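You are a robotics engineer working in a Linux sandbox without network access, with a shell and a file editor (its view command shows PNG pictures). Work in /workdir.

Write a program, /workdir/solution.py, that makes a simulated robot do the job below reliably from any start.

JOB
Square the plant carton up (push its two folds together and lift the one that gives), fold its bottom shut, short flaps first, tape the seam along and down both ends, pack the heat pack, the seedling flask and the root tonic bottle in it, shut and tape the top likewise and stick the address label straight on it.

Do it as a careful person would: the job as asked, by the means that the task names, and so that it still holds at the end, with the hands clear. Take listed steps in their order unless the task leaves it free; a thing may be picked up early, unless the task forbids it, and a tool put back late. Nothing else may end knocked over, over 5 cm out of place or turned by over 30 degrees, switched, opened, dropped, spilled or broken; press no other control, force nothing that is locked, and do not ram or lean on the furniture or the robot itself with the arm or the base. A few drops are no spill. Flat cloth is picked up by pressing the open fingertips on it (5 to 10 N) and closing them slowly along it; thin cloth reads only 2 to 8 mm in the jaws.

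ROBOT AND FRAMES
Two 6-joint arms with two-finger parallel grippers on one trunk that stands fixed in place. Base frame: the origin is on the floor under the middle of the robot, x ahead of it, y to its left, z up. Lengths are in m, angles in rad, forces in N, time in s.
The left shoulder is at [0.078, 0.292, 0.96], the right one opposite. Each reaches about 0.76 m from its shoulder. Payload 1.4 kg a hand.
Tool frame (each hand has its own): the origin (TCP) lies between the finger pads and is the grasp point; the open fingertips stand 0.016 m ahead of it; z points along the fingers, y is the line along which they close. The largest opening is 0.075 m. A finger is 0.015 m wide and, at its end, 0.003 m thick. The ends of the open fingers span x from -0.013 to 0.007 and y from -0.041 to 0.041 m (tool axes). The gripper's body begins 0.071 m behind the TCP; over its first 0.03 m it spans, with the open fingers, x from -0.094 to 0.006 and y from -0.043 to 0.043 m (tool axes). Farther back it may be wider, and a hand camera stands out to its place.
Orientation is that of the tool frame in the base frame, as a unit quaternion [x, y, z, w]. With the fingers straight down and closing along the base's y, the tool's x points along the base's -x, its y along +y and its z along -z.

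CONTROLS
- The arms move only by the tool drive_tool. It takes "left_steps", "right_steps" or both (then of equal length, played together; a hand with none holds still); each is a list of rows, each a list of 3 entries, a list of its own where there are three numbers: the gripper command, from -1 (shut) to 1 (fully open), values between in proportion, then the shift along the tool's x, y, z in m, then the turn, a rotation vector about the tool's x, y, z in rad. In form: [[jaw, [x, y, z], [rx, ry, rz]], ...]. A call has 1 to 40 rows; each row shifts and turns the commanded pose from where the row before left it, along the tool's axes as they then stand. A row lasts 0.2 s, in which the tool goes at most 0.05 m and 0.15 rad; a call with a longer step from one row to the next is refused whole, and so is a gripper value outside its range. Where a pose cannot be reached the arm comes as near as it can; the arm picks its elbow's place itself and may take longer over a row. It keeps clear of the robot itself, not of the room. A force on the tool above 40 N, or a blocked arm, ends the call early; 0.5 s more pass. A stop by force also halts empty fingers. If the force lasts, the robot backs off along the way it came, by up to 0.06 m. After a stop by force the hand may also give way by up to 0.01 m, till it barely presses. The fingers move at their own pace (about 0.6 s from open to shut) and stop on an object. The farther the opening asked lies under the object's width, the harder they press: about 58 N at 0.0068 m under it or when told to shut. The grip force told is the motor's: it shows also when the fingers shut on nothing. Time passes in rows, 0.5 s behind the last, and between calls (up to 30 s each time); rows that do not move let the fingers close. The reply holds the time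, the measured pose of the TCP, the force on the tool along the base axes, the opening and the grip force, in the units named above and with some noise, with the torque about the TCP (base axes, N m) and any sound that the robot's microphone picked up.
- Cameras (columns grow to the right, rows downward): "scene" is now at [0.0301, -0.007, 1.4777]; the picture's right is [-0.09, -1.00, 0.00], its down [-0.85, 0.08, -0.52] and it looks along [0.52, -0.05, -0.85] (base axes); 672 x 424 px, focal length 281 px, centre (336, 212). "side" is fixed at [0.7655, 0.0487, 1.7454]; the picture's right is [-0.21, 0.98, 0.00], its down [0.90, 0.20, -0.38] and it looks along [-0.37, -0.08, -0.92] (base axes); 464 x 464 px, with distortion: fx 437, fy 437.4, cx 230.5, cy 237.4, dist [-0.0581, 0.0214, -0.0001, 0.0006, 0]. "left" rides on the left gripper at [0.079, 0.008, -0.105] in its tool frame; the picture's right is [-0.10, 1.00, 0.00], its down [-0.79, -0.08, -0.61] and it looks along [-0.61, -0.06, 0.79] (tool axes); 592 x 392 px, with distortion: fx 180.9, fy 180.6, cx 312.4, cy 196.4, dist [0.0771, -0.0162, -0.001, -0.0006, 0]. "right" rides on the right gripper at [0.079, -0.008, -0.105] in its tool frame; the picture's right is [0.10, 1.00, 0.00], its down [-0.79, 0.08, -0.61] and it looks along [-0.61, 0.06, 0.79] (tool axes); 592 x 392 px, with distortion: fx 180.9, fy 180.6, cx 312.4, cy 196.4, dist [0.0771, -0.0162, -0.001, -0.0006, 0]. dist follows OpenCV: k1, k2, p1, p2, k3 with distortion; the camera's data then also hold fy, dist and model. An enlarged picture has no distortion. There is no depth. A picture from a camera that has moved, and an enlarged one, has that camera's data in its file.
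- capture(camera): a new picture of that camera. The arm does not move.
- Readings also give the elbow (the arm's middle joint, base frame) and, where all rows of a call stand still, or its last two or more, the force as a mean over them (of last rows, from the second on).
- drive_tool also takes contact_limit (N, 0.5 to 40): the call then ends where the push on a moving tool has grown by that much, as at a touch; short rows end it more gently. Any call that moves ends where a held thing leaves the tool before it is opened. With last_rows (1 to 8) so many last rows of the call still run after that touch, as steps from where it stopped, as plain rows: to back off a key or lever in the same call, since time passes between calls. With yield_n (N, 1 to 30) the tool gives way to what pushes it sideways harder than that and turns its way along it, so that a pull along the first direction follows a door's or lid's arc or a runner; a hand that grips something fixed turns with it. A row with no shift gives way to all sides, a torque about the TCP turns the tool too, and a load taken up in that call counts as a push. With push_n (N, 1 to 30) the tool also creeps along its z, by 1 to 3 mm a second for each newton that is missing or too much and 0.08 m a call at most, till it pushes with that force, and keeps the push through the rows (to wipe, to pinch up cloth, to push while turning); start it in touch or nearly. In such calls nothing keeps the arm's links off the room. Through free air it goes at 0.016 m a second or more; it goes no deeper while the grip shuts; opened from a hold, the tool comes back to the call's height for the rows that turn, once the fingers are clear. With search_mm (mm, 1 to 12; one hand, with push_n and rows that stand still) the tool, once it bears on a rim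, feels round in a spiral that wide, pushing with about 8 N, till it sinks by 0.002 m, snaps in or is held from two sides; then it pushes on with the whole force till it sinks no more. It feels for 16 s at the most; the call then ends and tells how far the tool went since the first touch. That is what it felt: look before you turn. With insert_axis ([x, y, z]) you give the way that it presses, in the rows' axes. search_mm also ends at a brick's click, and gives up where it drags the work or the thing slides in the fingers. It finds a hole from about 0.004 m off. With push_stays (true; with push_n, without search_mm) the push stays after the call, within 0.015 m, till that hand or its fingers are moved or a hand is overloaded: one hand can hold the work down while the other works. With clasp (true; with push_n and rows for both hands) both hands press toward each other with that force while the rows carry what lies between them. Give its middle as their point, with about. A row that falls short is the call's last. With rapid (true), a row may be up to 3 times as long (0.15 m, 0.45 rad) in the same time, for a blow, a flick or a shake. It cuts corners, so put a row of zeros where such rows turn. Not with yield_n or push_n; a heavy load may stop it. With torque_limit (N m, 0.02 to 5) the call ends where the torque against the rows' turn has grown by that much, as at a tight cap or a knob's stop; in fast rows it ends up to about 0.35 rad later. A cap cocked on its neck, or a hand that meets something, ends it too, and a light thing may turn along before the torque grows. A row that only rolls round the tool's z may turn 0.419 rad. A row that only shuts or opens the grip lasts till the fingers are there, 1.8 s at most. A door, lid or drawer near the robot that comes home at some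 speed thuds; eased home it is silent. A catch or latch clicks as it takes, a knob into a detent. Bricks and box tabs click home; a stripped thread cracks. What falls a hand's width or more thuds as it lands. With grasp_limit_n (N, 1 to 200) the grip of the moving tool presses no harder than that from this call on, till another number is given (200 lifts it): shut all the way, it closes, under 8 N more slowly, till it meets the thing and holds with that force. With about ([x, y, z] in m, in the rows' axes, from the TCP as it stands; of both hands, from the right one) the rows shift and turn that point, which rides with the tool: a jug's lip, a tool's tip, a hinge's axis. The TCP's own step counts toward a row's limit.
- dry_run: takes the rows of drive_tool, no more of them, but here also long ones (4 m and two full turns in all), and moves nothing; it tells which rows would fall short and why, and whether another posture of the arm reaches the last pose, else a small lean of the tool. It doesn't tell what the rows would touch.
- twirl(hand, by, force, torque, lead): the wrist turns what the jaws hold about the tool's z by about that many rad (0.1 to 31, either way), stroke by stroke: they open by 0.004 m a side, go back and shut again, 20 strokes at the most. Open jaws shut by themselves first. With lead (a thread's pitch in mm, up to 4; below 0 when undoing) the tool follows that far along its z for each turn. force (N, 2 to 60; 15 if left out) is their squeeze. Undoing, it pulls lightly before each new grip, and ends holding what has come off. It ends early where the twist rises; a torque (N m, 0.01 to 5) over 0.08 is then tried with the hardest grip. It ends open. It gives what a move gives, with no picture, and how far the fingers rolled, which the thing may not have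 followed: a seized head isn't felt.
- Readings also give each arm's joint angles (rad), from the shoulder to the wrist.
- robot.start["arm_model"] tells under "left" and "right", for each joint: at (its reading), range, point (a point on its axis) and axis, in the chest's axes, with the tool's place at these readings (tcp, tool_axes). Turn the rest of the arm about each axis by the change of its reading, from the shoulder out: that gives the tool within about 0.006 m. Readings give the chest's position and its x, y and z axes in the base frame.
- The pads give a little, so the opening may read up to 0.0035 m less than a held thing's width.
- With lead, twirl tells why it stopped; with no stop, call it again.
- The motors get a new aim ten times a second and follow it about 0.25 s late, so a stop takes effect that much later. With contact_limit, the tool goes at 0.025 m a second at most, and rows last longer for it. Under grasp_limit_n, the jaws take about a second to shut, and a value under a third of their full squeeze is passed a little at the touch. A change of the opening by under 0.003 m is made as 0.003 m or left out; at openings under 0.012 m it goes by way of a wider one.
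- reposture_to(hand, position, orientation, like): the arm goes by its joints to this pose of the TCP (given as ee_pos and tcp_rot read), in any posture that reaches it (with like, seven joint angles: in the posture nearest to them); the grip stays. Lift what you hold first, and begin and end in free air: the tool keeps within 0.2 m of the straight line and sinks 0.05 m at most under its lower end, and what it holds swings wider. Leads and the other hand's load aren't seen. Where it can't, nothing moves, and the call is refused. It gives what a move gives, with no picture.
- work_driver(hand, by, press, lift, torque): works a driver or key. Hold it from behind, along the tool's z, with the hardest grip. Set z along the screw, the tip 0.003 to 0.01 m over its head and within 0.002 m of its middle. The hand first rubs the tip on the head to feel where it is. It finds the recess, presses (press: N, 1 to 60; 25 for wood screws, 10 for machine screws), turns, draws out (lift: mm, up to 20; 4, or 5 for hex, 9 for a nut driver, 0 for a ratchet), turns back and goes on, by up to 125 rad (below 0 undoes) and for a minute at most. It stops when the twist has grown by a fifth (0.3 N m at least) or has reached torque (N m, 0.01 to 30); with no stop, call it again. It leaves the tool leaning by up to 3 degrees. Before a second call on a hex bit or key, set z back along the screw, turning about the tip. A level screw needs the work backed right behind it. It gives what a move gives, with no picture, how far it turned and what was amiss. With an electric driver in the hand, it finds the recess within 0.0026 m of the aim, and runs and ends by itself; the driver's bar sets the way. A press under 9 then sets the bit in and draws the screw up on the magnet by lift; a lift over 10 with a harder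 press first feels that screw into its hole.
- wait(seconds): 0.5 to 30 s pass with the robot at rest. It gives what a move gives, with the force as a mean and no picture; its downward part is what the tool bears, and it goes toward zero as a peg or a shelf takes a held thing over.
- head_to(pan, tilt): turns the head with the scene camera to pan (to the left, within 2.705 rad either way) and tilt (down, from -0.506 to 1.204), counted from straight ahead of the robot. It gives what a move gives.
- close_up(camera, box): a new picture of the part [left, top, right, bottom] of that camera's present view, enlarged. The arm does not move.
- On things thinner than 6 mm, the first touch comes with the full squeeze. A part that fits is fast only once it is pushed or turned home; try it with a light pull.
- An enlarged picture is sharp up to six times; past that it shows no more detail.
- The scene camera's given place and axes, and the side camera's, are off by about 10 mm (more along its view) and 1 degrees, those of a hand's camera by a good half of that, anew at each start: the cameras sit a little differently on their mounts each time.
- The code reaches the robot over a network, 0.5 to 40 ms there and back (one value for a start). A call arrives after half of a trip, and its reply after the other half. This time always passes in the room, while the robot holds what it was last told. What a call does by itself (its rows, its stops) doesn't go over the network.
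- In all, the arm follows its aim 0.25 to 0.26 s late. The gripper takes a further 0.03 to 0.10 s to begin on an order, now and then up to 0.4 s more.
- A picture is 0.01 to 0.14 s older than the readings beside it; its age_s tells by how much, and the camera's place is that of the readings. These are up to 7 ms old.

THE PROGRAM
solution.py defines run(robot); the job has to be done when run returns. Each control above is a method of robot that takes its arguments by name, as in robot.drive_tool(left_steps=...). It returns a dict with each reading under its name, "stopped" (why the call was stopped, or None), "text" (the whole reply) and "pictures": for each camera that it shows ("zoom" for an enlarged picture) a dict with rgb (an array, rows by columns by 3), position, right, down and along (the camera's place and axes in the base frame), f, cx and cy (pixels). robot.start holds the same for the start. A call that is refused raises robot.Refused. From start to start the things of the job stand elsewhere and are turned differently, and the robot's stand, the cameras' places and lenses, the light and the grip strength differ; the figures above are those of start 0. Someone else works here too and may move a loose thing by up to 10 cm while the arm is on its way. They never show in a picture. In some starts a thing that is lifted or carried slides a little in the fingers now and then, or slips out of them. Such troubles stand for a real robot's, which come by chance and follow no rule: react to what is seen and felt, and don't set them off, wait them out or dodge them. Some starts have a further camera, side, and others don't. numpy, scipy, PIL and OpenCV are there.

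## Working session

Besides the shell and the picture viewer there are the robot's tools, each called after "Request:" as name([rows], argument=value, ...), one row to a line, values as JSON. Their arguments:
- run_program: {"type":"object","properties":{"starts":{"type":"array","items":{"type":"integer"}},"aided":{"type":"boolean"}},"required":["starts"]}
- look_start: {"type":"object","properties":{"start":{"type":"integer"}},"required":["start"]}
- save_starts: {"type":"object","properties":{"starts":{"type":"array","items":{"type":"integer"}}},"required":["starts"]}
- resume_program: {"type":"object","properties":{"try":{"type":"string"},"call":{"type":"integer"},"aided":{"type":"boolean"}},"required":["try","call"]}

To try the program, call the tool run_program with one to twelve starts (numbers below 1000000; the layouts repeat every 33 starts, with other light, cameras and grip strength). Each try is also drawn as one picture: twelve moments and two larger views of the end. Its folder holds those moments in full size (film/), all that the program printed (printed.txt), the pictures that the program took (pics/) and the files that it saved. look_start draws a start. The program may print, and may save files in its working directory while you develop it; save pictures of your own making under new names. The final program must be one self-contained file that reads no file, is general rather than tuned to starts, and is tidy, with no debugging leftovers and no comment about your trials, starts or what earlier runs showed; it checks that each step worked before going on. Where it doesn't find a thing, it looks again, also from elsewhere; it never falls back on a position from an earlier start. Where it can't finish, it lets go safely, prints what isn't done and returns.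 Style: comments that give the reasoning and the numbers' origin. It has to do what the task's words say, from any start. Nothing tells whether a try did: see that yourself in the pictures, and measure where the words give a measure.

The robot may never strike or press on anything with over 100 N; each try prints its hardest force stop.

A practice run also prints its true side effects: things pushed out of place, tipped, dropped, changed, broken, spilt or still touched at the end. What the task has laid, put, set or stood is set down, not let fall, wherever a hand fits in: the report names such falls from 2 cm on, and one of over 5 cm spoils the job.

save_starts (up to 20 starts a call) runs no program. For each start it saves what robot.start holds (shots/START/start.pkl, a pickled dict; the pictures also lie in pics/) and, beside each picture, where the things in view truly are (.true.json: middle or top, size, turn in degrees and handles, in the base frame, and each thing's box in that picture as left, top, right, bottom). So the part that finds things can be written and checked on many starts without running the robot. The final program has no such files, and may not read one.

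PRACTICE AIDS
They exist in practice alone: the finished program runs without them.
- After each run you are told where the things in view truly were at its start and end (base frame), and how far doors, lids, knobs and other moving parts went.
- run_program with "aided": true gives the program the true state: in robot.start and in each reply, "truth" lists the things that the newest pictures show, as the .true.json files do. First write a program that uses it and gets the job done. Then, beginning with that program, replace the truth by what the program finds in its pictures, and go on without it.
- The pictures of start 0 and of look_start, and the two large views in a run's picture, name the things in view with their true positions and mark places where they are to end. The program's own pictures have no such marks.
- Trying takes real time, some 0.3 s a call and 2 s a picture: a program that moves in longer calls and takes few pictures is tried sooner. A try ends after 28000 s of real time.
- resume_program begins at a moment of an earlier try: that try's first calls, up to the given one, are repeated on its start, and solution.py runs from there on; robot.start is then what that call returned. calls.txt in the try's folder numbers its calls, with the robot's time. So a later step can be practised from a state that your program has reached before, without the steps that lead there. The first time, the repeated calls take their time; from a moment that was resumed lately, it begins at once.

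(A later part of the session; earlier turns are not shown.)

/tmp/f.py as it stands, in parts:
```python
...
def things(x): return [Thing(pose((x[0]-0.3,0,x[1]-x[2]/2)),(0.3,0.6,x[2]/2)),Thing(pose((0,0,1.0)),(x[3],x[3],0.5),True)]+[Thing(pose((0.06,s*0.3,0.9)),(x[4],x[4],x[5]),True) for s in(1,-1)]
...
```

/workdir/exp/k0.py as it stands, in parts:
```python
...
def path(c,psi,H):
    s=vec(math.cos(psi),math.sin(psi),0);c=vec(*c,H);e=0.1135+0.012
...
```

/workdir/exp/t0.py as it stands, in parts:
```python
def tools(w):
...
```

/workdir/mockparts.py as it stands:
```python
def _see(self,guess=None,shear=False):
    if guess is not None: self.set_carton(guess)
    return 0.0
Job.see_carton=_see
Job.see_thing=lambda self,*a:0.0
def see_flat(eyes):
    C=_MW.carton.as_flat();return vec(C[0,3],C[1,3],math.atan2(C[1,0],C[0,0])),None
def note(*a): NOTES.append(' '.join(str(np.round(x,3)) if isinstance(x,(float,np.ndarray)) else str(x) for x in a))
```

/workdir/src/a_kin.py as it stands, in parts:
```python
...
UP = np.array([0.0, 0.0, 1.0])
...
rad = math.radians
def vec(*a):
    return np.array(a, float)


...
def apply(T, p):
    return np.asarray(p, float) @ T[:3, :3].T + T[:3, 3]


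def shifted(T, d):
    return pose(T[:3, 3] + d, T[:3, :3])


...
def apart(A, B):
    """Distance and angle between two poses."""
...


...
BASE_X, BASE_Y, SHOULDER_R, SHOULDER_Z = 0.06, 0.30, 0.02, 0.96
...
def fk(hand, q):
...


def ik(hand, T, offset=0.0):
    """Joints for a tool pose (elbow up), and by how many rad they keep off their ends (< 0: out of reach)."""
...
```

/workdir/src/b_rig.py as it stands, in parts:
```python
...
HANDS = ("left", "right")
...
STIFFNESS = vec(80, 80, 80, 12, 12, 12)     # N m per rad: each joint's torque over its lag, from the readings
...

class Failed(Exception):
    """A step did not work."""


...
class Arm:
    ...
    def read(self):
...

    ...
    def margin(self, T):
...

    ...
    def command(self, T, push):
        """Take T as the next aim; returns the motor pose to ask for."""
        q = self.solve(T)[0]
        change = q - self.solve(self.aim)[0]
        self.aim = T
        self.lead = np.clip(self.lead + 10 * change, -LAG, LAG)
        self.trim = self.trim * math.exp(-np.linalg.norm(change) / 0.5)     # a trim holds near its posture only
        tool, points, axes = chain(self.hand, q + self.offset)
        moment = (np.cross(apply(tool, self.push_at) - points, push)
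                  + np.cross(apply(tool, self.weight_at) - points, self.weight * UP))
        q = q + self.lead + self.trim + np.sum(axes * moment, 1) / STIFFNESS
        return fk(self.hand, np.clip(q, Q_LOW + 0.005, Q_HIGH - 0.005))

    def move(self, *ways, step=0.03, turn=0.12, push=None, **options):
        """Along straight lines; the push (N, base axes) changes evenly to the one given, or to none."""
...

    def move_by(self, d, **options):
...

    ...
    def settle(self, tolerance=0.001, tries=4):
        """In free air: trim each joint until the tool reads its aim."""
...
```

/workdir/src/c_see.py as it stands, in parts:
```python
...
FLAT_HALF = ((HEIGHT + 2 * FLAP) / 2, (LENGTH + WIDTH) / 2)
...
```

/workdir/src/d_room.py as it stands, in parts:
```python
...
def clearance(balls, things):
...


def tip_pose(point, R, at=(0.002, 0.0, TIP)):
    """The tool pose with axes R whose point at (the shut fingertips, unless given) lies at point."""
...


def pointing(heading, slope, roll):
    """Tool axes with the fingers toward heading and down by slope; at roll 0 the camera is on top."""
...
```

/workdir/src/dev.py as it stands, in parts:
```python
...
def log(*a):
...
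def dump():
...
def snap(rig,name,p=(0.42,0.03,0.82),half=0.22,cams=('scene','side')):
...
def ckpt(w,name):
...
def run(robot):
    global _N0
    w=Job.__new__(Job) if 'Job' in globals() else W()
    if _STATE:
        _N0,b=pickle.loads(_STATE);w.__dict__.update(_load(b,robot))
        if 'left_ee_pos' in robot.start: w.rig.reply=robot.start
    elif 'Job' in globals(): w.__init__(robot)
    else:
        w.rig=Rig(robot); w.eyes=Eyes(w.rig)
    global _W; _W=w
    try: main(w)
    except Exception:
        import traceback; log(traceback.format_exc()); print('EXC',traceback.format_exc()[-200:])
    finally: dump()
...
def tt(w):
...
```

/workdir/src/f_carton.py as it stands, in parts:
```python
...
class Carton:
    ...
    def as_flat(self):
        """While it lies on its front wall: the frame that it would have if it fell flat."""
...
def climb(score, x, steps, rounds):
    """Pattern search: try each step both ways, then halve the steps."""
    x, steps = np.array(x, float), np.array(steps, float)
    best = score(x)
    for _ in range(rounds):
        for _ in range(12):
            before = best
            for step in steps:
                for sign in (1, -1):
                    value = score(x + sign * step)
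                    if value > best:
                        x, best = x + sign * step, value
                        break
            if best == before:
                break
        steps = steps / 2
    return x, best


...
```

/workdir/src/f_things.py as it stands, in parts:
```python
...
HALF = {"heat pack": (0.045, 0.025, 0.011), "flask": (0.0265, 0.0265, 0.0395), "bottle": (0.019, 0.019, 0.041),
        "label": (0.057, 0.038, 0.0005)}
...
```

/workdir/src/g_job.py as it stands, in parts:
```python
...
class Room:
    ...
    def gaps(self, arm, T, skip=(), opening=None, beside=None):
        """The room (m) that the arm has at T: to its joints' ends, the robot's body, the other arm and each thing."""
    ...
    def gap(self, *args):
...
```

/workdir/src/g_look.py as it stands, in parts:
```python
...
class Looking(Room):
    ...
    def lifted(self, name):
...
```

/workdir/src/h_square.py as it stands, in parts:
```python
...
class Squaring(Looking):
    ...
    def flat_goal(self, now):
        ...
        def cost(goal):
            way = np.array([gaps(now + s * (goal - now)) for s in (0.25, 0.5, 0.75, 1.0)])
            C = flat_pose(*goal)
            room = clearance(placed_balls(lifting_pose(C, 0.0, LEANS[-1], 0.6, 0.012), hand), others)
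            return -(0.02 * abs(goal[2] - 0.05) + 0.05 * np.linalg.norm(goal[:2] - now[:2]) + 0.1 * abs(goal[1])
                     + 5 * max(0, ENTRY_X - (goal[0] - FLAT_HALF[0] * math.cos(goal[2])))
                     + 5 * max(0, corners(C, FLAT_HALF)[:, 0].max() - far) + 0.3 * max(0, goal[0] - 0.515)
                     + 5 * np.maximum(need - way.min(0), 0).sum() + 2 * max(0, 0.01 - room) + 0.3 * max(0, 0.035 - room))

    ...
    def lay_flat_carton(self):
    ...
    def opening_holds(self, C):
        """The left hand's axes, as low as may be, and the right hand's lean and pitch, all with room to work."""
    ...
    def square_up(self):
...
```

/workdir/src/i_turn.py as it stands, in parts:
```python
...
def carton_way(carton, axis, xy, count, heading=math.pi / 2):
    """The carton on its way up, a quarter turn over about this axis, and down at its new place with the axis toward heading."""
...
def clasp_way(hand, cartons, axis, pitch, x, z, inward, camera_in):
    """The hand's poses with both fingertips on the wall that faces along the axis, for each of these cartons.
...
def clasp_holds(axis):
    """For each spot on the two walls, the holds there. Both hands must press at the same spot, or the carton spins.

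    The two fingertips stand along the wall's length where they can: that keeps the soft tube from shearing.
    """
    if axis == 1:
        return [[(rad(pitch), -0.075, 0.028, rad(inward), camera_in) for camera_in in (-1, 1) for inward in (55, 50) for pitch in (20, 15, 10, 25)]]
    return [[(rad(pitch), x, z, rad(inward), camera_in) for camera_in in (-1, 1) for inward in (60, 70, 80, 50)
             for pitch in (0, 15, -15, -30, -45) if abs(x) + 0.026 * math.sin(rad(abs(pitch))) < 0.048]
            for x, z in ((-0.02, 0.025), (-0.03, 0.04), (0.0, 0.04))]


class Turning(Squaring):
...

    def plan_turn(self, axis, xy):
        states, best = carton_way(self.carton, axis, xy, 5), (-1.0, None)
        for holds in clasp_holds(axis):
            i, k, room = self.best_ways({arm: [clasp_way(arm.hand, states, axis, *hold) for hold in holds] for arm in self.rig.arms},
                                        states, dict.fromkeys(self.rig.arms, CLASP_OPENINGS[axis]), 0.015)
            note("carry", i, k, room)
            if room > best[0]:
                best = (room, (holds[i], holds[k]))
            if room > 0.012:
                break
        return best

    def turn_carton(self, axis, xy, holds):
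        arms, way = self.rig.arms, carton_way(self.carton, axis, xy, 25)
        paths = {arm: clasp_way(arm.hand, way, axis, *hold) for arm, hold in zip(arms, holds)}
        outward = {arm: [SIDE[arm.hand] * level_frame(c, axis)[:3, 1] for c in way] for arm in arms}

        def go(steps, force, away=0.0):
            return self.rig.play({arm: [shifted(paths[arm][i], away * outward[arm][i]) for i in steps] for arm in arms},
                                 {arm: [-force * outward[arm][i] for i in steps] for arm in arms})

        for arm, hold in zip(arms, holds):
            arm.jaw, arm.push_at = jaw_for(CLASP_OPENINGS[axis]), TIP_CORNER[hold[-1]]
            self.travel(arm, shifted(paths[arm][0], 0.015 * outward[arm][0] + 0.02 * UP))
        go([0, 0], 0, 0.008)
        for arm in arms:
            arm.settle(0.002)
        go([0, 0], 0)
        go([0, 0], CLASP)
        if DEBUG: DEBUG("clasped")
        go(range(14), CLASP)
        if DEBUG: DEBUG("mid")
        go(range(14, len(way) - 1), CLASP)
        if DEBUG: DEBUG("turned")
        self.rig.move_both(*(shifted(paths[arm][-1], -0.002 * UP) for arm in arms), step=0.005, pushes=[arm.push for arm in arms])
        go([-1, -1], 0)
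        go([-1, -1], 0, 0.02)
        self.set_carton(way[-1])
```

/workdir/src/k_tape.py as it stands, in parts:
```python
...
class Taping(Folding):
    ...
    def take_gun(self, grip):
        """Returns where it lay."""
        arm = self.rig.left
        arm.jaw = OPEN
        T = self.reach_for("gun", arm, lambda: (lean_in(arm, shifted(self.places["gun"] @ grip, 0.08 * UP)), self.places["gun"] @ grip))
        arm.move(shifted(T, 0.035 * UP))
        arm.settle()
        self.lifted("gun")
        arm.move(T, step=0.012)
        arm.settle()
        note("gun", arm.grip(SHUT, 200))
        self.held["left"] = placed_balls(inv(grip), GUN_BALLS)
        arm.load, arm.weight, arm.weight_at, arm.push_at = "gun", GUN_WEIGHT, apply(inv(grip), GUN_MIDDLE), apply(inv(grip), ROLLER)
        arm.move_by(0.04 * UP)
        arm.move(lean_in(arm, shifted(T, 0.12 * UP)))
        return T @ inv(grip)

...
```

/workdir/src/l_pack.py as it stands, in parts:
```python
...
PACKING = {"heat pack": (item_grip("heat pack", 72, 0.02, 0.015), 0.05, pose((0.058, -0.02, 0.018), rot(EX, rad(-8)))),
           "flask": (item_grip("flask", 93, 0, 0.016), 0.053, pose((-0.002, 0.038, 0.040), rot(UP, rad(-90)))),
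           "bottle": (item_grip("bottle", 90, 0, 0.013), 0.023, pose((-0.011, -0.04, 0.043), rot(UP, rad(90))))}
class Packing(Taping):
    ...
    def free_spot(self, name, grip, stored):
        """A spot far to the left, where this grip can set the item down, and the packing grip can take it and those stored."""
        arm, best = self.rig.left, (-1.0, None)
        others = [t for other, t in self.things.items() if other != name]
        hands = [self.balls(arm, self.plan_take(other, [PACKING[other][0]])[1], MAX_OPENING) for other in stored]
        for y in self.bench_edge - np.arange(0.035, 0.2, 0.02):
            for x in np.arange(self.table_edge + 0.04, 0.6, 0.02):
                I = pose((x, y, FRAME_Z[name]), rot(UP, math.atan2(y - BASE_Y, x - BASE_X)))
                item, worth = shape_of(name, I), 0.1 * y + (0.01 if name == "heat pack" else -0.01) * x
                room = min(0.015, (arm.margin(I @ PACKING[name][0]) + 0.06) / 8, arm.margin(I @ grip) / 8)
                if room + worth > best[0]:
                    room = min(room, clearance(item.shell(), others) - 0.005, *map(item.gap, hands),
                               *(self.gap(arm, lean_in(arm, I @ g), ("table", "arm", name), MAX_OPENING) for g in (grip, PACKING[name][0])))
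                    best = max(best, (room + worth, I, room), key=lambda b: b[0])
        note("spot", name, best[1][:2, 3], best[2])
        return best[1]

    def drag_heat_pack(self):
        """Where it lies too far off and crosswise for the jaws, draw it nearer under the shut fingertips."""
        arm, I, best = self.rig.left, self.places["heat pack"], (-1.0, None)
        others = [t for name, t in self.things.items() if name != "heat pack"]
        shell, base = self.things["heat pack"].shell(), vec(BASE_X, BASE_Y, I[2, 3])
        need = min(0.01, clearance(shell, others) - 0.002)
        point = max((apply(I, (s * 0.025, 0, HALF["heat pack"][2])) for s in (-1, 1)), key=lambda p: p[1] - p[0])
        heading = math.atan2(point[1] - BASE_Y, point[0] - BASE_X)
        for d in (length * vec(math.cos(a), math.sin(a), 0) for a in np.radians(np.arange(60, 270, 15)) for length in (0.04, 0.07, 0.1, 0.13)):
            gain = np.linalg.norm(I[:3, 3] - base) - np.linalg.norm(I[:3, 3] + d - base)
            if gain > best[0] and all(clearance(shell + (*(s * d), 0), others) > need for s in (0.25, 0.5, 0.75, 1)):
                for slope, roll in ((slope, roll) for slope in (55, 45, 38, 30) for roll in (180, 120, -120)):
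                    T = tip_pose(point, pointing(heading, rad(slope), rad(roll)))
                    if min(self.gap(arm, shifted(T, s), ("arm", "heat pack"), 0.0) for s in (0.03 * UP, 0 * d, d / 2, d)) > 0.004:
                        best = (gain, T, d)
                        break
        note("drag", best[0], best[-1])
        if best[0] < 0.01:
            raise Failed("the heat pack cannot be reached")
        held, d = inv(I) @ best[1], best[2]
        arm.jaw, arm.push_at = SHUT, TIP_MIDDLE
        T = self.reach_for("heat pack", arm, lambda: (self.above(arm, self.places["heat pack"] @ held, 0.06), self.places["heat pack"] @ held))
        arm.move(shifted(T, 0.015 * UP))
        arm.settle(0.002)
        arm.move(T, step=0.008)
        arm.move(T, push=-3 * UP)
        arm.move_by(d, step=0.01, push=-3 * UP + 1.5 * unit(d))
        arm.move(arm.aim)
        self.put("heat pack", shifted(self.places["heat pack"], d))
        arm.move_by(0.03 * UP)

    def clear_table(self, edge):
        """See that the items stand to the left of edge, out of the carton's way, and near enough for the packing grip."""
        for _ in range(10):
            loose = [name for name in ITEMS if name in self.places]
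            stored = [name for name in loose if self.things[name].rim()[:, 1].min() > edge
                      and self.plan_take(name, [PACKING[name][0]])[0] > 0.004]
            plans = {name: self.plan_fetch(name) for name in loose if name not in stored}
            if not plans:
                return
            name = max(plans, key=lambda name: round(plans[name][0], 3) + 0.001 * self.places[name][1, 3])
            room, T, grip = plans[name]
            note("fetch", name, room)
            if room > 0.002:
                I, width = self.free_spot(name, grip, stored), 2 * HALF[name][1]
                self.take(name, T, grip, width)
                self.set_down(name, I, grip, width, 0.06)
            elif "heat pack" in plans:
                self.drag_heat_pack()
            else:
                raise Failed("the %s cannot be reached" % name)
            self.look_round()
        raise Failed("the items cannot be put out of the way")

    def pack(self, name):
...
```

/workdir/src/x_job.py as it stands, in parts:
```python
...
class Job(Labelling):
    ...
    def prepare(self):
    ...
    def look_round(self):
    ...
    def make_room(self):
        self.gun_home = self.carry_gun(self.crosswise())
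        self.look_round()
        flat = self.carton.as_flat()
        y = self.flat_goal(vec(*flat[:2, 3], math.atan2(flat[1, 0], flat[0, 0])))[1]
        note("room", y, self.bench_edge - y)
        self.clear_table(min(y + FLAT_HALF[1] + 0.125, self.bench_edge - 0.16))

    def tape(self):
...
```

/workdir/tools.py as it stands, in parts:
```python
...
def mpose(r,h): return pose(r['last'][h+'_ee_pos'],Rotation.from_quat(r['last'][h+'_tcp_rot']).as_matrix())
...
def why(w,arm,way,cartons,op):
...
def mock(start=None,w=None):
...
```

```bash
cd /workdir && python3 - <<'E'
exec(open('/workdir/tools.py').read())
rec=pickle.load(open('/workdir/runs/084_start17/rec.pkl','rb'));out=[]
for r in rec:
    if r['name']!='drive_tool': continue
    for h in HANDS:
        if h+'_steps' in r['args'] and len(r['args'][h+'_steps'])<40:
            T=r['told'][h];M=mpose(r,h)
            if apart(T,M)[0]>0.09 or apart(T,M)[1]>0.33: out.append((r['n'],h,np.round(apart(T,M),3),np.round(apart(T,r['aim'][h]),3),(ik(h,T)[0]-ik(h,M)[0]).round(2)))
last=-9
for o in out:
    if o[0]-last>2 or o[2][0]>0.12: print(*o)
    last=o[0]
E
```

```text
86 right [0.144 0.416] [0.157 0.439] [ 0.01  0.16  0.09  0.17 -0.03  0.  ]
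103 left [0.09 0.26] [0.102 0.297] [-0.    0.1   0.05  0.06 -0.19 -0.05]
285 right [0.115 0.356] [0.114 0.342] [0.   0.09 0.08 0.18 0.01 0.  ]
288 right [0.097 0.31 ] [0.099 0.275] [-0.    0.09  0.06  0.13 -0.13 -0.01]
322 right [0.1   0.316] [0.108 0.336] [-0.01  0.09  0.09  0.14 -0.01 -0.  ]
561 right [0.11  0.318] [0.118 0.339] [ 0.    0.1   0.07  0.15 -0.01 -0.01]
564 right [0.099 0.303] [0.103 0.274] [-0.    0.1   0.05  0.14 -0.12 -0.01]
597 right [0.104 0.314] [0.113 0.337] [ 0.    0.1   0.08  0.14 -0.01 -0.  ]
```

```bash
cd /workdir && python3 - <<'E'
exec(open('/workdir/tools.py').read())
w=mock(32);w.things.pop('bottle');w.things.pop('gun')
I=w.places['heat pack'];print(I[:3,3],math.degrees(math.atan2(I[1,0],I[0,0])),w.carton.as_flat()[:3,3],w.table_edge)
shell=w.things['heat pack'].shell()
for k,t in w.things.items(): print(k,round(t.gap(shell),3),end='; ')
arm=w.rig.left
point = max((apply(I, (s * 0.025, 0, HALF["heat pack"][2])) for s in (-1, 1)), key=lambda p: p[1] - p[0]);heading = math.atan2(point[1] - BASE_Y, point[0] - BASE_X)
for slope in (45,38,30):
  for roll in (180,120,-120):
    T = tip_pose(point, pointing(heading, rad(slope), rad(roll)));print(slope,roll,w.gaps(arm,T,('arm','heat pack'),0.0).round(3))
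print([k for k in w.things])
for a in (60,75,90,105): print(a,[round(clearance(shell+(l*math.cos(rad(a)),l*math.sin(rad(a)),0,0),[t for k,t in w.things.items() if k!='heat pack']),3) for l in (0.04,0.07,0.1,0.13,0.2,0.25)])
E
```

```text
[ 0.694 -0.018  0.751] 107.0 [0.5154 0.0668 0.74  ] 0.35000000000000003
shirts 0.525; leaflet 0.034; flask 0.357; heat pack -0.0; label 0.095; feeder 0.057; carton 0.023; 45 180 [-0.014  0.047  0.018  0.42   0.078  0.165  0.112  0.104  0.023]
45 120 [0.004 0.056 0.018 0.41  0.078 0.167 0.117 0.115 0.028]
45 -120 [0.004 0.056 0.018 0.412 0.079 0.199 0.06  0.061 0.028]
38 180 [0.017 0.061 0.016 0.437 0.079 0.191 0.114 0.108 0.004]
38 120 [0.032 0.064 0.018 0.41  0.079 0.168 0.123 0.118 0.022]
38 -120 [0.032 0.064 0.018 0.408 0.079 0.206 0.063 0.067 0.022]
30 180 [ 0.047  0.067 -0.006  0.434  0.079  0.183  0.117  0.111 -0.018]
30 120 [0.058 0.066 0.017 0.4   0.079 0.152 0.129 0.12  0.016]
30 -120 [0.058 0.066 0.017 0.405 0.079 0.193 0.067 0.074 0.016]
['shirts', 'leaflet', 'flask', 'heat pack', 'label', 'feeder', 'carton']
60 [np.float64(0.014), np.float64(-0.001), np.float64(-0.001), np.float64(-0.001), np.float64(-0.002), np.float64(-0.001)]
75 [np.float64(0.024), np.float64(0.016), np.float64(0.008), np.float64(0.0), np.float64(-0.001), np.float64(-0.002)]
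90 [np.float64(0.014), np.float64(0.008), np.float64(0.001), np.float64(-0.001), np.float64(-0.001), np.float64(-0.001)]
105 [np.float64(0.005), np.float64(-0.001), np.float64(-0.001), np.float64(-0.001), np.float64(-0.001), np.float64(-0.001)]
```

```bash
cd /workdir && cat > ed.py <<'E'
def sub(f,a,b,n=1):
    f='/workdir/src/'+f if '/' not in f else f
    s=open(f).read();assert a in s,(f,a);open(f,'w').write(s.replace(a,b) if n==0 else s.replace(a,b,n))
def between(f,a,b,new):
    f='/workdir/src/'+f if '/' not in f else f
    s=open(f).read();i=s.index(a);j=s.index(b,i) if b else len(s);open(f,'w').write(s[:i]+new+s[j:])
E
python3 - <<'E'
from ed import *
sub('b_rig.py','''        q = q + self.lead + self.trim + np.sum(axes * moment, 1) / STIFFNESS
''','''        give = np.sum(axes * moment, 1) / STIFFNESS
        give /= max(1.0, *(apart(tool, fk(self.hand, q + self.offset + give)) / MOST_GIVE))
        q = q + self.lead + self.trim + give
''')
sub('b_rig.py','''

class Failed(''','''MOST_GIVE = vec(0.152, 0.43)                # m and rad: a tool that lags farther counts as blocked


class Failed(''')
sub('i_turn.py','((-0.02, 0.025), (-0.03, 0.04), (0.0, 0.04))','((-0.03, 0.04), (-0.02, 0.025), (-0.03, 0.052), (-0.015, 0.052))')
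f='l_pack.py'
sub(f,'''0.1 * y + (0.01 if name == "heat pack" else -0.01) * x''','''0.1 * y - 0.02 * abs(x - (0.55 if name == "heat pack" else 0.3))''')
sub(f,'(arm.margin(I @ PACKING[name][0]) + 0.06) / 8','arm.margin(I @ PACKING[name][0]) / 8 + 0.005')
sub(f,'''        shell, base = self.things["heat pack"].shell(), vec(BASE_X, BASE_Y, I[2, 3])
''','''        shell, goal = self.things["heat pack"].shell(), vec(0.52, self.bench_edge - 0.08, I[2, 3])
''')
sub(f,'''gain = np.linalg.norm(I[:3, 3] - base) - np.linalg.norm(I[:3, 3] + d - base)''','''gain = np.linalg.norm(I[:3, 3] - goal) - np.linalg.norm(I[:3, 3] + d - goal)''')
sub(f,'for length in (0.04, 0.07, 0.1, 0.13)','for length in (0.05, 0.1, 0.15, 0.2)')
sub(f,'''        if best[0] < 0.01:
            raise Failed("the heat pack cannot be reached")
''','''        if best[0] < 0.04:
            return False
''')
sub(f,'''        arm.move_by(0.03 * UP)

    def clear_table''','''        arm.move_by(0.03 * UP)
        return True

    def clear_table''')
sub(f,'''            if not plans:
                return
''','''            if not plans:
                return True
''')
sub(f,'''            elif "heat pack" in plans:
                self.drag_heat_pack()
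            else:
                raise Failed("the %s cannot be reached" % name)
            self.look_round()
        raise Failed("the items cannot be put out of the way")
''','''            elif not ("heat pack" in plans and self.drag_heat_pack()):
                break
            self.look_round()
        return False
''')
sub(f,'for _ in range(10):','for _ in range(12):')
sub('x_job.py','''        self.clear_table(min(y + FLAT_HALF[1] + 0.125, self.bench_edge - 0.16))
''','''        edge = min(y + FLAT_HALF[1] + 0.125, self.bench_edge - 0.16)
        if not self.clear_table(edge):
            self.lay_flat_carton()
            if not self.clear_table(edge):
                raise Failed("an item cannot be reached")
''')
sub('k_tape.py','''        arm.move(shifted(T, 0.035 * UP))
        arm.settle()
        self.lifted("gun")
''','''        self.lifted("gun")
        arm.move(shifted(T, 0.035 * UP))
        arm.settle()
''')
E
./mj -s3 -kspot,drag,carry 32 30 5 6 10 28 2 16| cut -c1-400
```

```text
32 (13s)   make_room: drag_heat_pack left heat pack -0.004 spot bottle [0.39  0.441] 0.015 | spot flask [0.47  0.441] 0.015 | drag 0.046 [0.   0.05 0.  ] | drag 0.037 [0.013 0.048 0.   ] | drag 0.164 [0.  0.2 0. ] | drag 0.165 [-0.1    0.173  0.   ]
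   turn_bottom_up:  carry 29 1 0.015
30 (19s)   make_room:  spot heat pack [0.54  0.391] 0.015 | spot bottle [0.34  0.391] 0.015 | spot flask [0.44  0.391] 0.014
   square_up: lift_fold told arms 0.014; bend_walls arms -0.006 
   turn_bottom_up: go right feeder -0.003 carry 17 17 0.004 | carry 21 21 -0.005 | carry 17 17 0.006 | carry 21 21 -0.004
5 (13s)   make_room:  spot bottle [0.34  0.491] 0.015 | spot flask [0.42  0.491] 0.015 | spot heat pack [0.56  0.471] 0.015
   square_up: overbend left own 0.019; bend_walls left own 0.018 
   turn_bottom_up: turn_carton right label 0.001; turn_carton right feeder 0.001; go right label 0.003 carry 29 16 0.003 | carry 36 20 -0.007 | carry 17 16 0.003 | carry 21 34 -0.008
6 (14s)   make_room:  spot bottle [0.39  0.541] 0.015 | spot flask [0.47  0.501] 0.014 | spot heat pack [0.59  0.421] 0.015 | spot heat pack [0.55  0.541] 0.011
   square_up: pin_lower_layer right told far -0.161; overbend left own 0.019; bend_walls right margin -0.010; bend_walls right told margin -0.011; bend_walls left own 0.018 
   turn_bottom_up: turn_carton right label 0.001; turn_carton right feeder 0.001; go right label 0.003 carry 29 16 0.003 | carry 36 20 -0.007 | carry 29 16 0.003 | carry 36 13 -0.002
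10 (12s)   make_room:  spot heat pack [0.54  0.491] 0.015 | spot flask [0.34  0.491] 0.015
   turn_bottom_up: turn_carton left told margin 0.005; turn_carton left margin -0.004; go right feeder 0.003; turn_carton right label 0.001; turn_carton right feeder 0.001; go right label 0.003 carry 1 20 0.003 | carry 1 20 -0.007 | carry 1 20 0.003 | carry 20 20 -0.012
28 (13s)   make_room: drag_heat_pack left heat pack -0.004; drag_heat_pack left flask -0.014 spot bottle [0.39  0.441] 0.015 | spot flask [0.47  0.441] 0.015 | drag 0.189 [-0.141  0.141  0.   ]
   turn_bottom_up: turn_carton right feeder 0.002; go right feeder -0.003 carry 29 20 0.003 | carry 36 20 -0.007 | carry 17 17 0.004 | carry 21 33 -0.0
2 (11s)   make_room:  spot flask [0.31  0.441] 0.015 | spot heat pack [0.55  0.441] 0.015 | spot bottle [0.39  0.441] 0.015
   square_up: slide_flat right own 0.016; slide_flat right told own 0.005; bend_walls left own 0.019 
   turn_bottom_up:  carry 1 17 0.012
16 (17s)   make_room:  spot heat pack [0.55  0.491] 0.015 | spot flask [0.31  0.491] 0.015 | spot bottle [0.39  0.491] 0.015
   square_up: bend_walls told arms 0.016 
   turn_bottom_up: turn_carton right label 0.001; turn_carton right feeder 0.001; go right label 0.003 carry 29 16 0.003 | carry 21 20 -0.007 | carry 29 16 0.003 | carry 36 34 -0.008
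```

```bash
cd /workdir && python3 - <<'E'
exec(open('/workdir/tools.py').read())
for s in (5,30):
    w=mock(s);w.make_room();w.square_up();w.look_round()
    print(s,w.carton.T[:3,3],w.things['feeder'].T[:3,3],[n for n in NOTES if n.startswith(('flat','overb'))])
    for xy in ((0.48,0),(0.48,0.04),(0.46,0.04),(0.48,0.08)):
        st=carton_way(w.carton,0,xy,5);room,holds=w.plan_turn(0,xy);print(xy,round(room,3),np.round(holds,2).tolist())
        if room<0.01: print('   ',why(w,w.rig.right,clasp_way('right',st,0,*holds[1]),st,0.05),'\n   ',why(w,w.rig.left,clasp_way('left',st,0,*holds[0]),st,0.05))
    C=w.carton.as_flat()
w=mock(30);w.make_room();w.lay_flat_carton();R,l=w.opening_holds(w.carton.as_flat());print(np.degrees(l),math.degrees(math.asin(-R[2,2])),math.degrees(math.atan2(R[1,2],R[0,2])))
E
```

```text
5 [0.501  0.1768 0.8184] [ 0.4836 -0.2195  0.7775] ['flat [0.436 0.077 0.332] [0.505 0.097 0.05 ]', 'flat [0.505 0.097 0.05 ] [0.505 0.097 0.05 ]', 'overbend 137.0 0 8 0.003']
(0.48, 0) 0.003 [[0.26, -0.03, 0.04, 0.87, 1.0], [0.0, -0.03, 0.04, 1.05, 1.0]]
    q4 14 | q4 19 | q6 51 | q6 35 | q6 25 | q5 20 | label 3 
    flask 23 | c21 33 | q5 22 | q5 20 | q5 20 | q5 21 | q5 21
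(0.48, 0.04) 0.005 [[0.0, -0.02, 0.05, 1.05, 1.0], [-0.79, -0.02, 0.05, 1.4, 1.0]]
    feeder 6 | q4 16 | q4 30 | q5 45 | q5 36 | feeder 13 | feeder 5 
    flask 9 | q5 13 | q5 22 | q5 21 | q5 20 | q4 17 | q5 22
(0.46, 0.04) 0.003 [[0.0, -0.03, 0.05, 1.05, 1.0], [0.0, -0.03, 0.05, 1.05, 1.0]]
    q4 17 | q4 23 | q6 50 | q6 31 | q6 8 | q6 9 | label 3 
    q4 5 | q4 11 | q5 20 | q5 20 | q5 20 | q5 22 | q5 22
(0.48, 0.08) -0.02 [[0.0, -0.02, 0.02, 1.05, 1.0], [0.26, -0.02, 0.02, 1.05, -1.0]]
    c71 19 | c71 19 | c71 27 | c71 45 | q5 44 | label 11 | label -9 
    flask -18 | flask 2 | q5 19 | q5 20 | q4 -1 | q4 -20 | q4 -15
30 [0.5193 0.0774 0.8184] [ 0.4762 -0.2823  0.7775] ['flat [ 0.486 -0.018 -0.087] [ 0.503 -0.001 -0.212]', 'flat [ 0.503 -0.001 -0.212] [ 0.503 -0.001 -0.212]', 'overbend 137.0 1 0 0.003']
(0.48, 0) 0.006 [[0.26, -0.03, 0.05, 1.05, 1.0], [0.26, -0.03, 0.05, 1.05, 1.0]]
    q4 11 | q4 19 | q6 37 | q5 36 | q5 22 | q5 21 | feeder 6 
    q5 17 | q5 17 | q5 26 | q5 22 | q5 20 | q5 21 | q5 21
(0.48, 0.04) 0.009 [[0.0, -0.03, 0.05, 0.87, 1.0], [0.26, -0.03, 0.05, 1.05, 1.0]]
    q4 11 | q4 19 | q6 36 | q6 28 | q6 10 | q6 9 | q6 9 
    flask 10 | q4 24 | c18 33 | q5 28 | q5 20 | q4 13 | q4 19
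(0.46, 0.04) 0.007 [[0.0, -0.03, 0.05, 0.87, 1.0], [0.26, -0.03, 0.05, 1.05, 1.0]]
    q4 11 | q4 19 | q6 36 | q6 28 | q6 9 | q6 7 | q6 7 
    flask 10 | q4 24 | c18 33 | q5 28 | q5 20 | q5 22 | q5 22
(0.48, 0.08) -0.02 [[0.0, -0.02, 0.02, 0.87, 1.0], [0.26, -0.02, 0.02, 0.87, -1.0]]
    c66 0 | c66 0 | c71 27 | c71 45 | q5 38 | q5 26 | feeder 21 
    flask -17 | flask 1 | c21 36 | q5 24 | q5 21 | q4 -20 | q4 -15
[35.     34.3775] 38.0 5.729577951308233
```

```bash
cd /workdir && python3 - <<'E'
from ed import *
sub('h_square.py','0.02 * abs(goal[2] - 0.05)','0.08 * abs(goal[2] - 0.05)')
sub('l_pack.py','for s in (0.03 * UP, 0 * d, d / 2, d)) > 0.004','for s in (0.03 * UP, *np.linspace(0 * d, d, 6))) > 0.004')
sub('i_turn.py','((-0.03, 0.04), (-0.02, 0.025), (-0.03, 0.052), (-0.015, 0.052))','((-0.03, 0.04), (-0.02, 0.025), (-0.038, 0.05))')
sub('i_turn.py','''    def plan_turn(self, axis, xy):
        states, best = carton_way(self.carton, axis, xy, 5), (-1.0, None)''','''    def plan_turn(self, axis, xy, heading=math.pi / 2):
        states, best = carton_way(self.carton, axis, xy, 5, heading), (-1.0, None)''')
sub('i_turn.py','''    def turn_carton(self, axis, xy, holds):
        arms, way = self.rig.arms, carton_way(self.carton, axis, xy, 25)''','''    def turn_carton(self, axis, xy, holds, heading=math.pi / 2):
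        arms, way = self.rig.arms, carton_way(self.carton, axis, xy, 25, heading)''')
E
cat >> tools.py <<'E'
def cached(s,n,fresh=False):
    """mock state before step n"""
    f='/tmp/st_%d_%d.pkl'%(s,n)
    if n==0: return mock(s)
    if os.path.exists(f) and not fresh: return mock(w=pickle.load(open(f,'rb')))
    w=cached(s,n-1,fresh);getattr(w,Job.STEPS[n-1])();w.look_round();pickle.dump(w,open(f,'wb'));return w
def pmap(f,S=range(33)):
    from multiprocessing import Pool
    with Pool(2) as p:
        for r in p.imap(f,S): print(r,flush=True)
E
export OMP_NUM_THREADS=1; cat > /tmp/t.py <<'E'
exec(open('/workdir/tools.py').read())
C=[((0.48,0),90),((0.48,0.03),90),((0.45,0),90),((0.51,0),90),((0.51,0.03),90),((0.48,0),78),((0.48,0.02),102),((0.46,0.02),78)]
def f(s):
    w=cached(s,2);r=[]
    for xy,h in C:
        r.append(w.plan_turn(0,xy,rad(h))[0])
        if r[0]>0.012: break
    return '%d %s %s'%(s,w.carton.T[:2,3].round(2),' '.join('%3.0f'%(1000*x) for x in r))
pmap(f)
E
time python3 /tmp/t.py
```

```text
0 [0.5  0.12]  12
1 [0.5  0.11]  15
2 [0.5  0.12]  12
3 [0.5  0.13]  14
4 [0.5  0.07]  14
5 [0.5  0.18]  11   3  11  12   1 -69 -15 -79
6 [0.5  0.21]  11   3  11  12   3 -74 -15 -83
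7 [0.5  0.08]  15
8 [0.5  0.12]  11   5  11  11   5 -68 -15 -72
9 [0.5  0.23]  11  -2  11  13  -2 -77 -11 -86
10 [0.5  0.16]  11   3  11  11  -2 -68 -16 -79
11 [0.51 0.13]  12
12 [0.5 0.1]  15
13 [0.5 0.1]  15
14 [0.5  0.14]  15
15 [0.51 0.08]  11   3  15  11   1 -55 -22 -65
16 [0.5 0.2]  11   3  11  11   3 -73 -11 -83
17 [0.5  0.08]  11  13  15  11   1 -57 -22 -65
18 [0.5 0.2]   3   3   3   3   3 -73  -8 -83
19 [0.5  0.08]  14
20 [0.5  0.13]  15
21 [0.5  0.16]  15
22 [0.5  0.08]  15
23 [0.5  0.08]  15
24 [0.5  0.08]  12
25 [0.5  0.08]  15
26 [0.5  0.14]  15
27 [0.5  0.08]  15
28 [0.5  0.15]  11   3  11  15  -1 -68 -17 -79
29 [0.5  0.08]  12
30 [0.5  0.14]   7   3   7   7   0 -68 -10 -79
31 [0.51 0.08]  15
32 [0.5  0.16]  13
real	3m37.566s
user	6m34.800s
sys	0m23.225s
```

```bash
cd /workdir && cat > exp/all.py <<'E'
def main(w):
    if not hasattr(w,'next'):
        w.prepare();w.next=0;tt(w);ckpt(w,'0')
    while w.next<len(Job.STEPS):
        log('=====',w.next,Job.STEPS[w.next],'cpu %.0f'%_time.process_time())
        try: getattr(w,Job.STEPS[w.next])();w.look_round();w.next+=1
        finally: snap(w.rig,'step%d'%w.next,(0.46,0.12,0.8),0.27,('scene',));tt(w)
        ckpt(w,str(w.next))
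E
sed -i "s/print('EXC',traceback.format_exc()\[-200:\])/print('EXC',traceback.format_exc().strip().split(chr(10))[-1][:100])/" src/dev.py; ./mk exp/all.py
```

```text
(no output)
```

Request:
run_program(starts=[28,32,4,20], aided=true)

```text
start 28: the program ran to its end; ended at 163 s after 141 calls; force stops 0; side effects: none; picture: runs/086_start28/film.png
truly, at the start (base frame, m): heat pack middle [0.716, 0.251, 0.751], turned 86.0 degrees; plant carton inside top [0.488, 0.125, 0.818], turned -108.0 degrees; seedling flask middle [0.419, 0.301, 0.779], turned -144.0 degrees; root tonic bottle middle [0.516, 0.322, 0.781], turned -29.0 degrees; address label middle [0.459, -0.263, 0.815], turned -113.0 degrees; plant carton left bottom flap middle [0.46, 0.17, 0.748], turned to 0.0 degrees (shut 90.0, open 0.0); plant carton back bottom flap middle [0.4, -0.005, 0.751], turned to 0.0 degrees (shut 90.0, open 0.0); plant carton front bottom flap middle [0.446, 0.138, 0.742], turned to 0.0 degrees (shut 90.0, open 0.0); plant carton back wall middle [0.49, -0.033, 0.751], turned to 178.0 degrees (shut 90.0, open 0.0); plant carton left wall middle [0.546, 0.143, 0.748], turned to 2.0 degrees (shut 90.0, open 0.0); label feeder middle [0.483, -0.273, 0.777], turned -113.0 degrees; green tape gun middle [0.558, 0.435, 0.769], turned 3.0 degrees; plant carton back top flap middle [0.579, -0.062, 0.751], turned to 0.0 degrees (shut 90.0, open 0.0); plant carton left top flap middle [0.632, 0.116, 0.748], turned to 0.0 degrees (shut 90.0, open 0.0); plant carton front top flap middle [0.625, 0.081, 0.742], turned to 0.0 degrees (shut 90.0, open 0.0)
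truly, at the end (base frame, m): heat pack middle [0.716, 0.251, 0.751], turned 86.0 degrees; plant carton inside top [0.488, 0.125, 0.818], turned -108.0 degrees; seedling flask middle [0.419, 0.301, 0.779], turned -144.0 degrees; root tonic bottle middle [0.389, 0.434, 0.781], turned -18.0 degrees; address label middle [0.459, -0.263, 0.815], turned -113.0 degrees; green tape gun middle [0.297, 0.674, 0.769], turned -27.0 degrees; parts block middle [0.458, -0.77, 0.748], turned -90.0 degrees; level float middle [0.458, -0.813, 0.789], turned -90.0 degrees; pot deck middle [0.568, -0.545, 0.754], turned -2.0 degrees; level tube middle [0.458, -0.862, 0.78], turned -90.0 degrees; label feeder middle [0.483, -0.273, 0.777], turned -113.0 degrees
truly, parts that move: plant carton left bottom flap turns from 90 (shut) to 0 (open) degrees: 0 at the start, 0 to 0 on the way, 0 at the end; plant carton back bottom flap turns from 90 (shut) to 0 (open) degrees: 0 at the start, 0 to 0 on the way, 0 at the end; plant carton front bottom flap turns from 90 (shut) to 0 (open) degrees: 0 at the start, 0 to 0 on the way, 0 at the end; plant carton back wall turns from 90 (shut) to 0 (open) degrees: 178 at the start, 178 to 178 on the way, 178 at the end; plant carton left wall turns from 90 (shut) to 0 (open) degrees: 2 at the start, 2 to 2 on the way, 2 at the end; plant carton back top flap turns from 90 (shut) to 0 (open) degrees: 0 at the start, 0 to 0 on the way, 0 at the end; plant carton left top flap turns from 90 (shut) to 0 (open) degrees: 0 at the start, 0 to 0 on the way, 0 at the end; plant carton front top flap turns from 90 (shut) to 0 (open) degrees: 0 at the start, 0 to 0 on the way, 0 at the end
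EXC <run_path>.Failed: the flask is not to be seen from the hand

start 32: the program ran to its end; ended at 188 s after 160 calls; force stops 0; side effects: none; picture: runs/086_start32/film.png
truly, at the start (base frame, m): heat pack middle [0.694, -0.018, 0.751], turned 107.0 degrees; plant carton inside top [0.484, 0.151, 0.818], turned -103.0 degrees; seedling flask middle [0.425, 0.32, 0.779], turned 136.0 degrees; root tonic bottle middle [0.654, 0.334, 0.781], turned -152.0 degrees; address label middle [0.651, -0.184, 0.815], turned -118.0 degrees; pot deck middle [0.568, -0.495, 0.754], turned -2.0 degrees; parts block middle [0.458, -0.72, 0.748], turned -90.0 degrees; level float middle [0.458, -0.763, 0.789], turned -90.0 degrees
truly, at the end (base frame, m): heat pack middle [0.694, -0.018, 0.751], turned 107.0 degrees; plant carton inside top [0.484, 0.151, 0.818], turned -103.0 degrees; seedling flask middle [0.425, 0.32, 0.779], turned 136.0 degrees; root tonic bottle middle [0.392, 0.494, 0.781], turned -121.0 degrees; address label middle [0.651, -0.184, 0.815], turned -118.0 degrees; green tape gun middle [0.297, 0.734, 0.769], turned -23.0 degrees; parts block middle [0.458, -0.72, 0.748], turned -90.0 degrees; level float middle [0.458, -0.763, 0.789], turned -90.0 degrees; level tube middle [0.458, -0.812, 0.78], turned -90.0 degrees; pot deck middle [0.568, -0.495, 0.754], turned -2.0 degrees
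truly, parts that move: plant carton left bottom flap turns from 90 (shut) to 0 (open) degrees: 0 at the start, 0 to 0 on the way, 0 at the end; plant carton front bottom flap turns from 90 (shut) to 0 (open) degrees: 0 at the start, 0 to 0 on the way, 0 at the end; plant carton left wall turns from 90 (shut) to 0 (open) degrees: 2 at the start, 2 to 2 on the way, 2 at the end; plant carton back bottom flap turns from 90 (shut) to 0 (open) degrees: 0 at the start, 0 to 0 on the way, 0 at the end; plant carton right bottom flap turns from 90 (shut) to 0 (open) degrees: -0 at the start, -0 to -0 on the way, -0 at the end; plant carton back wall turns from 90 (shut) to 0 (open) degrees: 178 at the start, 178 to 178 on the way, 178 at the end; plant carton left top flap turns from 90 (shut) to 0 (open) degrees: 0 at the start, 0 to 0 on the way, 0 at the end; plant carton right wall turns from 90 (shut) to 0 (open) degrees: 2 at the start, 2 to 2 on the way, 2 at the end
EXC <run_path>.Failed: the flask is not to be seen from the hand

start 4: the program ran to its end; ended at 144 s after 119 calls; force stops 0; side effects: none; picture: runs/086_start4/film.png
truly, at the start (base frame, m): heat pack middle [0.694, 0.195, 0.751], turned 8.0 degrees; plant carton inside top [0.455, 0.058, 0.818], turned -83.0 degrees; seedling flask middle [0.46, 0.244, 0.779], turned -16.0 degrees; root tonic bottle middle [0.676, 0.113, 0.781], turned -168.0 degrees; address label middle [0.585, -0.337, 0.815], turned -118.0 degrees; plant carton left bottom flap middle [0.411, 0.088, 0.748], turned to 0.0 degrees (shut 90.0, open 0.0); plant carton front bottom flap middle [0.411, 0.053, 0.742], turned to 0.0 degrees (shut 90.0, open 0.0); plant carton back bottom flap middle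 [0.429, -0.096, 0.751], turned to 0.0 degrees (shut 90.0, open 0.0); plant carton left wall middle [0.5, 0.099, 0.748], turned to 2.0 degrees (shut 90.0, open 0.0); plant carton back wall middle [0.522, -0.085, 0.751], turned to 178.0 degrees (shut 90.0, open 0.0); plant carton left top flap middle [0.589, 0.11, 0.748], turned to 0.0 degrees (shut 90.0, open 0.0); plant carton front top flap middle [0.597, 0.075, 0.742], turned to 0.0 degrees (shut 90.0, open 0.0); plant carton back top flap middle [0.615, -0.074, 0.751], turned to 0.0 degrees (shut 90.0, open 0.0)
truly, at the end (base frame, m): plant carton middle [0.504, 0.064, 0.742], turned -83.0 degrees; heat pack middle [0.694, 0.195, 0.751], turned 8.0 degrees; plant carton inside top [0.455, 0.058, 0.818], turned -83.0 degrees; seedling flask middle [0.46, 0.244, 0.779], turned -16.0 degrees; root tonic bottle middle [0.676, 0.113, 0.781], turned -168.0 degrees; address label middle [0.585, -0.337, 0.815], turned -118.0 degrees; green tape gun middle [0.298, 0.634, 0.769], turned -29.0 degrees; pot deck middle [0.568, -0.595, 0.754], turned -2.0 degrees; parts block middle [0.458, -0.82, 0.748], turned -90.0 degrees; level float middle [0.458, -0.863, 0.789], turned -90.0 degrees
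truly, parts that move: plant carton left bottom flap turns from 90 (shut) to 0 (open) degrees: 0 at the start, 0 to 0 on the way, 0 at the end; plant carton front bottom flap turns from 90 (shut) to 0 (open) degrees: 0 at the start, 0 to 0 on the way, 0 at the end; plant carton back bottom flap turns from 90 (shut) to 0 (open) degrees: 0 at the start, 0 to 0 on the way, 0 at the end; plant carton left wall turns from 90 (shut) to 0 (open) degrees: 2 at the start, 2 to 2 on the way, 2 at the end; plant carton back wall turns from 90 (shut) to 0 (open) degrees: 178 at the start, 178 to 178 on the way, 178 at the end; plant carton left top flap turns from 90 (shut) to 0 (open) degrees: 0 at the start, 0 to 0 on the way, 0 at the end; plant carton front top flap turns from 90 (shut) to 0 (open) degrees: 0 at the start, 0 to 0 on the way, 0 at the end; plant carton back top flap turns from 90 (shut) to 0 (open) degrees: 0 at the start, 0 to 0 on the way, 0 at the end
EXC <run_path>.Failed: the flask is not to be seen from the hand

start 20: the program ran to its end; ended at 257 s after 213 calls; force stops 0; side effects: mo carton back is still touched; picture: runs/086_start20/film.png
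truly, at the start (base frame, m): plant carton middle [0.391, 0.063, 0.742], turned -90.0 degrees; heat pack middle [0.524, 0.239, 0.751], turned 78.0 degrees; plant carton inside top [0.342, 0.063, 0.818], turned -90.0 degrees; seedling flask middle [0.342, 0.248, 0.779], turned -91.0 degrees; root tonic bottle middle [0.406, 0.241, 0.781], turned -82.0 degrees; address label middle [0.468, -0.282, 0.815], turned -112.0 degrees; plant carton back bottom flap middle [0.297, -0.087, 0.751], turned to 0.0 degrees (shut 90.0, open 0.0); plant carton front bottom flap middle [0.297, 0.063, 0.742], turned to 0.0 degrees (shut 90.0, open 0.0); plant carton back wall middle [0.391, -0.087, 0.751], turned to 178.0 degrees (shut 90.0, open 0.0); plant carton left bottom flap middle [0.301, 0.098, 0.748], turned to 0.0 degrees (shut 90.0, open 0.0); plant carton left wall middle [0.391, 0.098, 0.748], turned to 2.0 degrees (shut 90.0, open 0.0); green tape gun middle [0.475, 0.378, 0.769], turned 1.0 degrees; plant carton back top flap middle [0.485, -0.087, 0.751], turned to 0.0 degrees (shut 90.0, open 0.0); plant carton left top flap middle [0.481, 0.098, 0.748], turned to 0.0 degrees (shut 90.0, open 0.0); plant carton front top flap middle [0.485, 0.063, 0.742], turned to 0.0 degrees (shut 90.0, open 0.0); label feeder middle [0.492, -0.292, 0.777], turned -112.0 degrees
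truly, at the end (base frame, m): plant carton middle [0.504, 0.12, 0.742], turned -89.0 degrees; heat pack middle [0.527, 0.36, 0.751], turned 6.0 degrees; plant carton inside top [0.454, 0.119, 0.818], turned -89.0 degrees; seedling flask middle [0.331, 0.382, 0.779], turned -79.0 degrees; root tonic bottle middle [0.409, 0.383, 0.781], turned -68.0 degrees; address label middle [0.468, -0.282, 0.815], turned -112.0 degrees; plant carton back wall middle [0.507, -0.03, 0.751], turned to 178.0 degrees (shut 90.0, open 0.0); plant carton back bottom flap middle [0.414, -0.032, 0.751], turned to 0.5 degrees (shut 90.0, open 0.0); plant carton back top flap middle [0.601, -0.027, 0.751], turned to 0.0 degrees (shut 90.0, open 0.0); plant carton front bottom flap middle [0.41, 0.118, 0.742], turned to 0.0 degrees (shut 90.0, open 0.0); plant carton left wall middle [0.503, 0.155, 0.748], turned to 2.0 degrees (shut 90.0, open 0.0); plant carton front top flap middle [0.598, 0.122, 0.742], turned to 0.0 degrees (shut 90.0, open 0.0); plant carton left bottom flap middle [0.413, 0.153, 0.748], turned to 0.4 degrees (shut 90.0, open 0.0); plant carton left top flap middle [0.593, 0.157, 0.748], turned to 0.0 degrees (shut 90.0, open 0.0); carton leaflet middle [0.757, 0.006, 0.873], turned -88.0 degrees; label feeder middle [0.492, -0.292, 0.777], turned -112.0 degrees
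truly, parts that move: plant carton back bottom flap turns from 90 (shut) to 0 (open) degrees: 0 at the start, 0 to 0.5 on the way, 0.5 at the end; plant carton front bottom flap turns from 90 (shut) to 0 (open) degrees: 0 at the start, 0 to 0 on the way, 0 at the end; plant carton back wall turns from 90 (shut) to 0 (open) degrees: 178 at the start, 178 to 178 on the way, 178 at the end; plant carton left bottom flap turns from 90 (shut) to 0 (open) degrees: 0 at the start, 0 to 0.4 on the way, 0.4 at the end; plant carton left wall turns from 90 (shut) to 0 (open) degrees: 2 at the start, 2 to 2 on the way, 2 at the end; plant carton back top flap turns from 90 (shut) to 0 (open) degrees: 0 at the start, 0 to 0 on the way, 0 at the end; plant carton left top flap turns from 90 (shut) to 0 (open) degrees: 0 at the start, 0 to 0 on the way, 0 at the end; plant carton front top flap turns from 90 (shut) to 0 (open) degrees: 0 at the start, 0 to 0 on the way, 0 at the end
EXC <run_path>.Mishap: stopped in row 4 (right hand): the arm was blocked (hand on something outside); t
```

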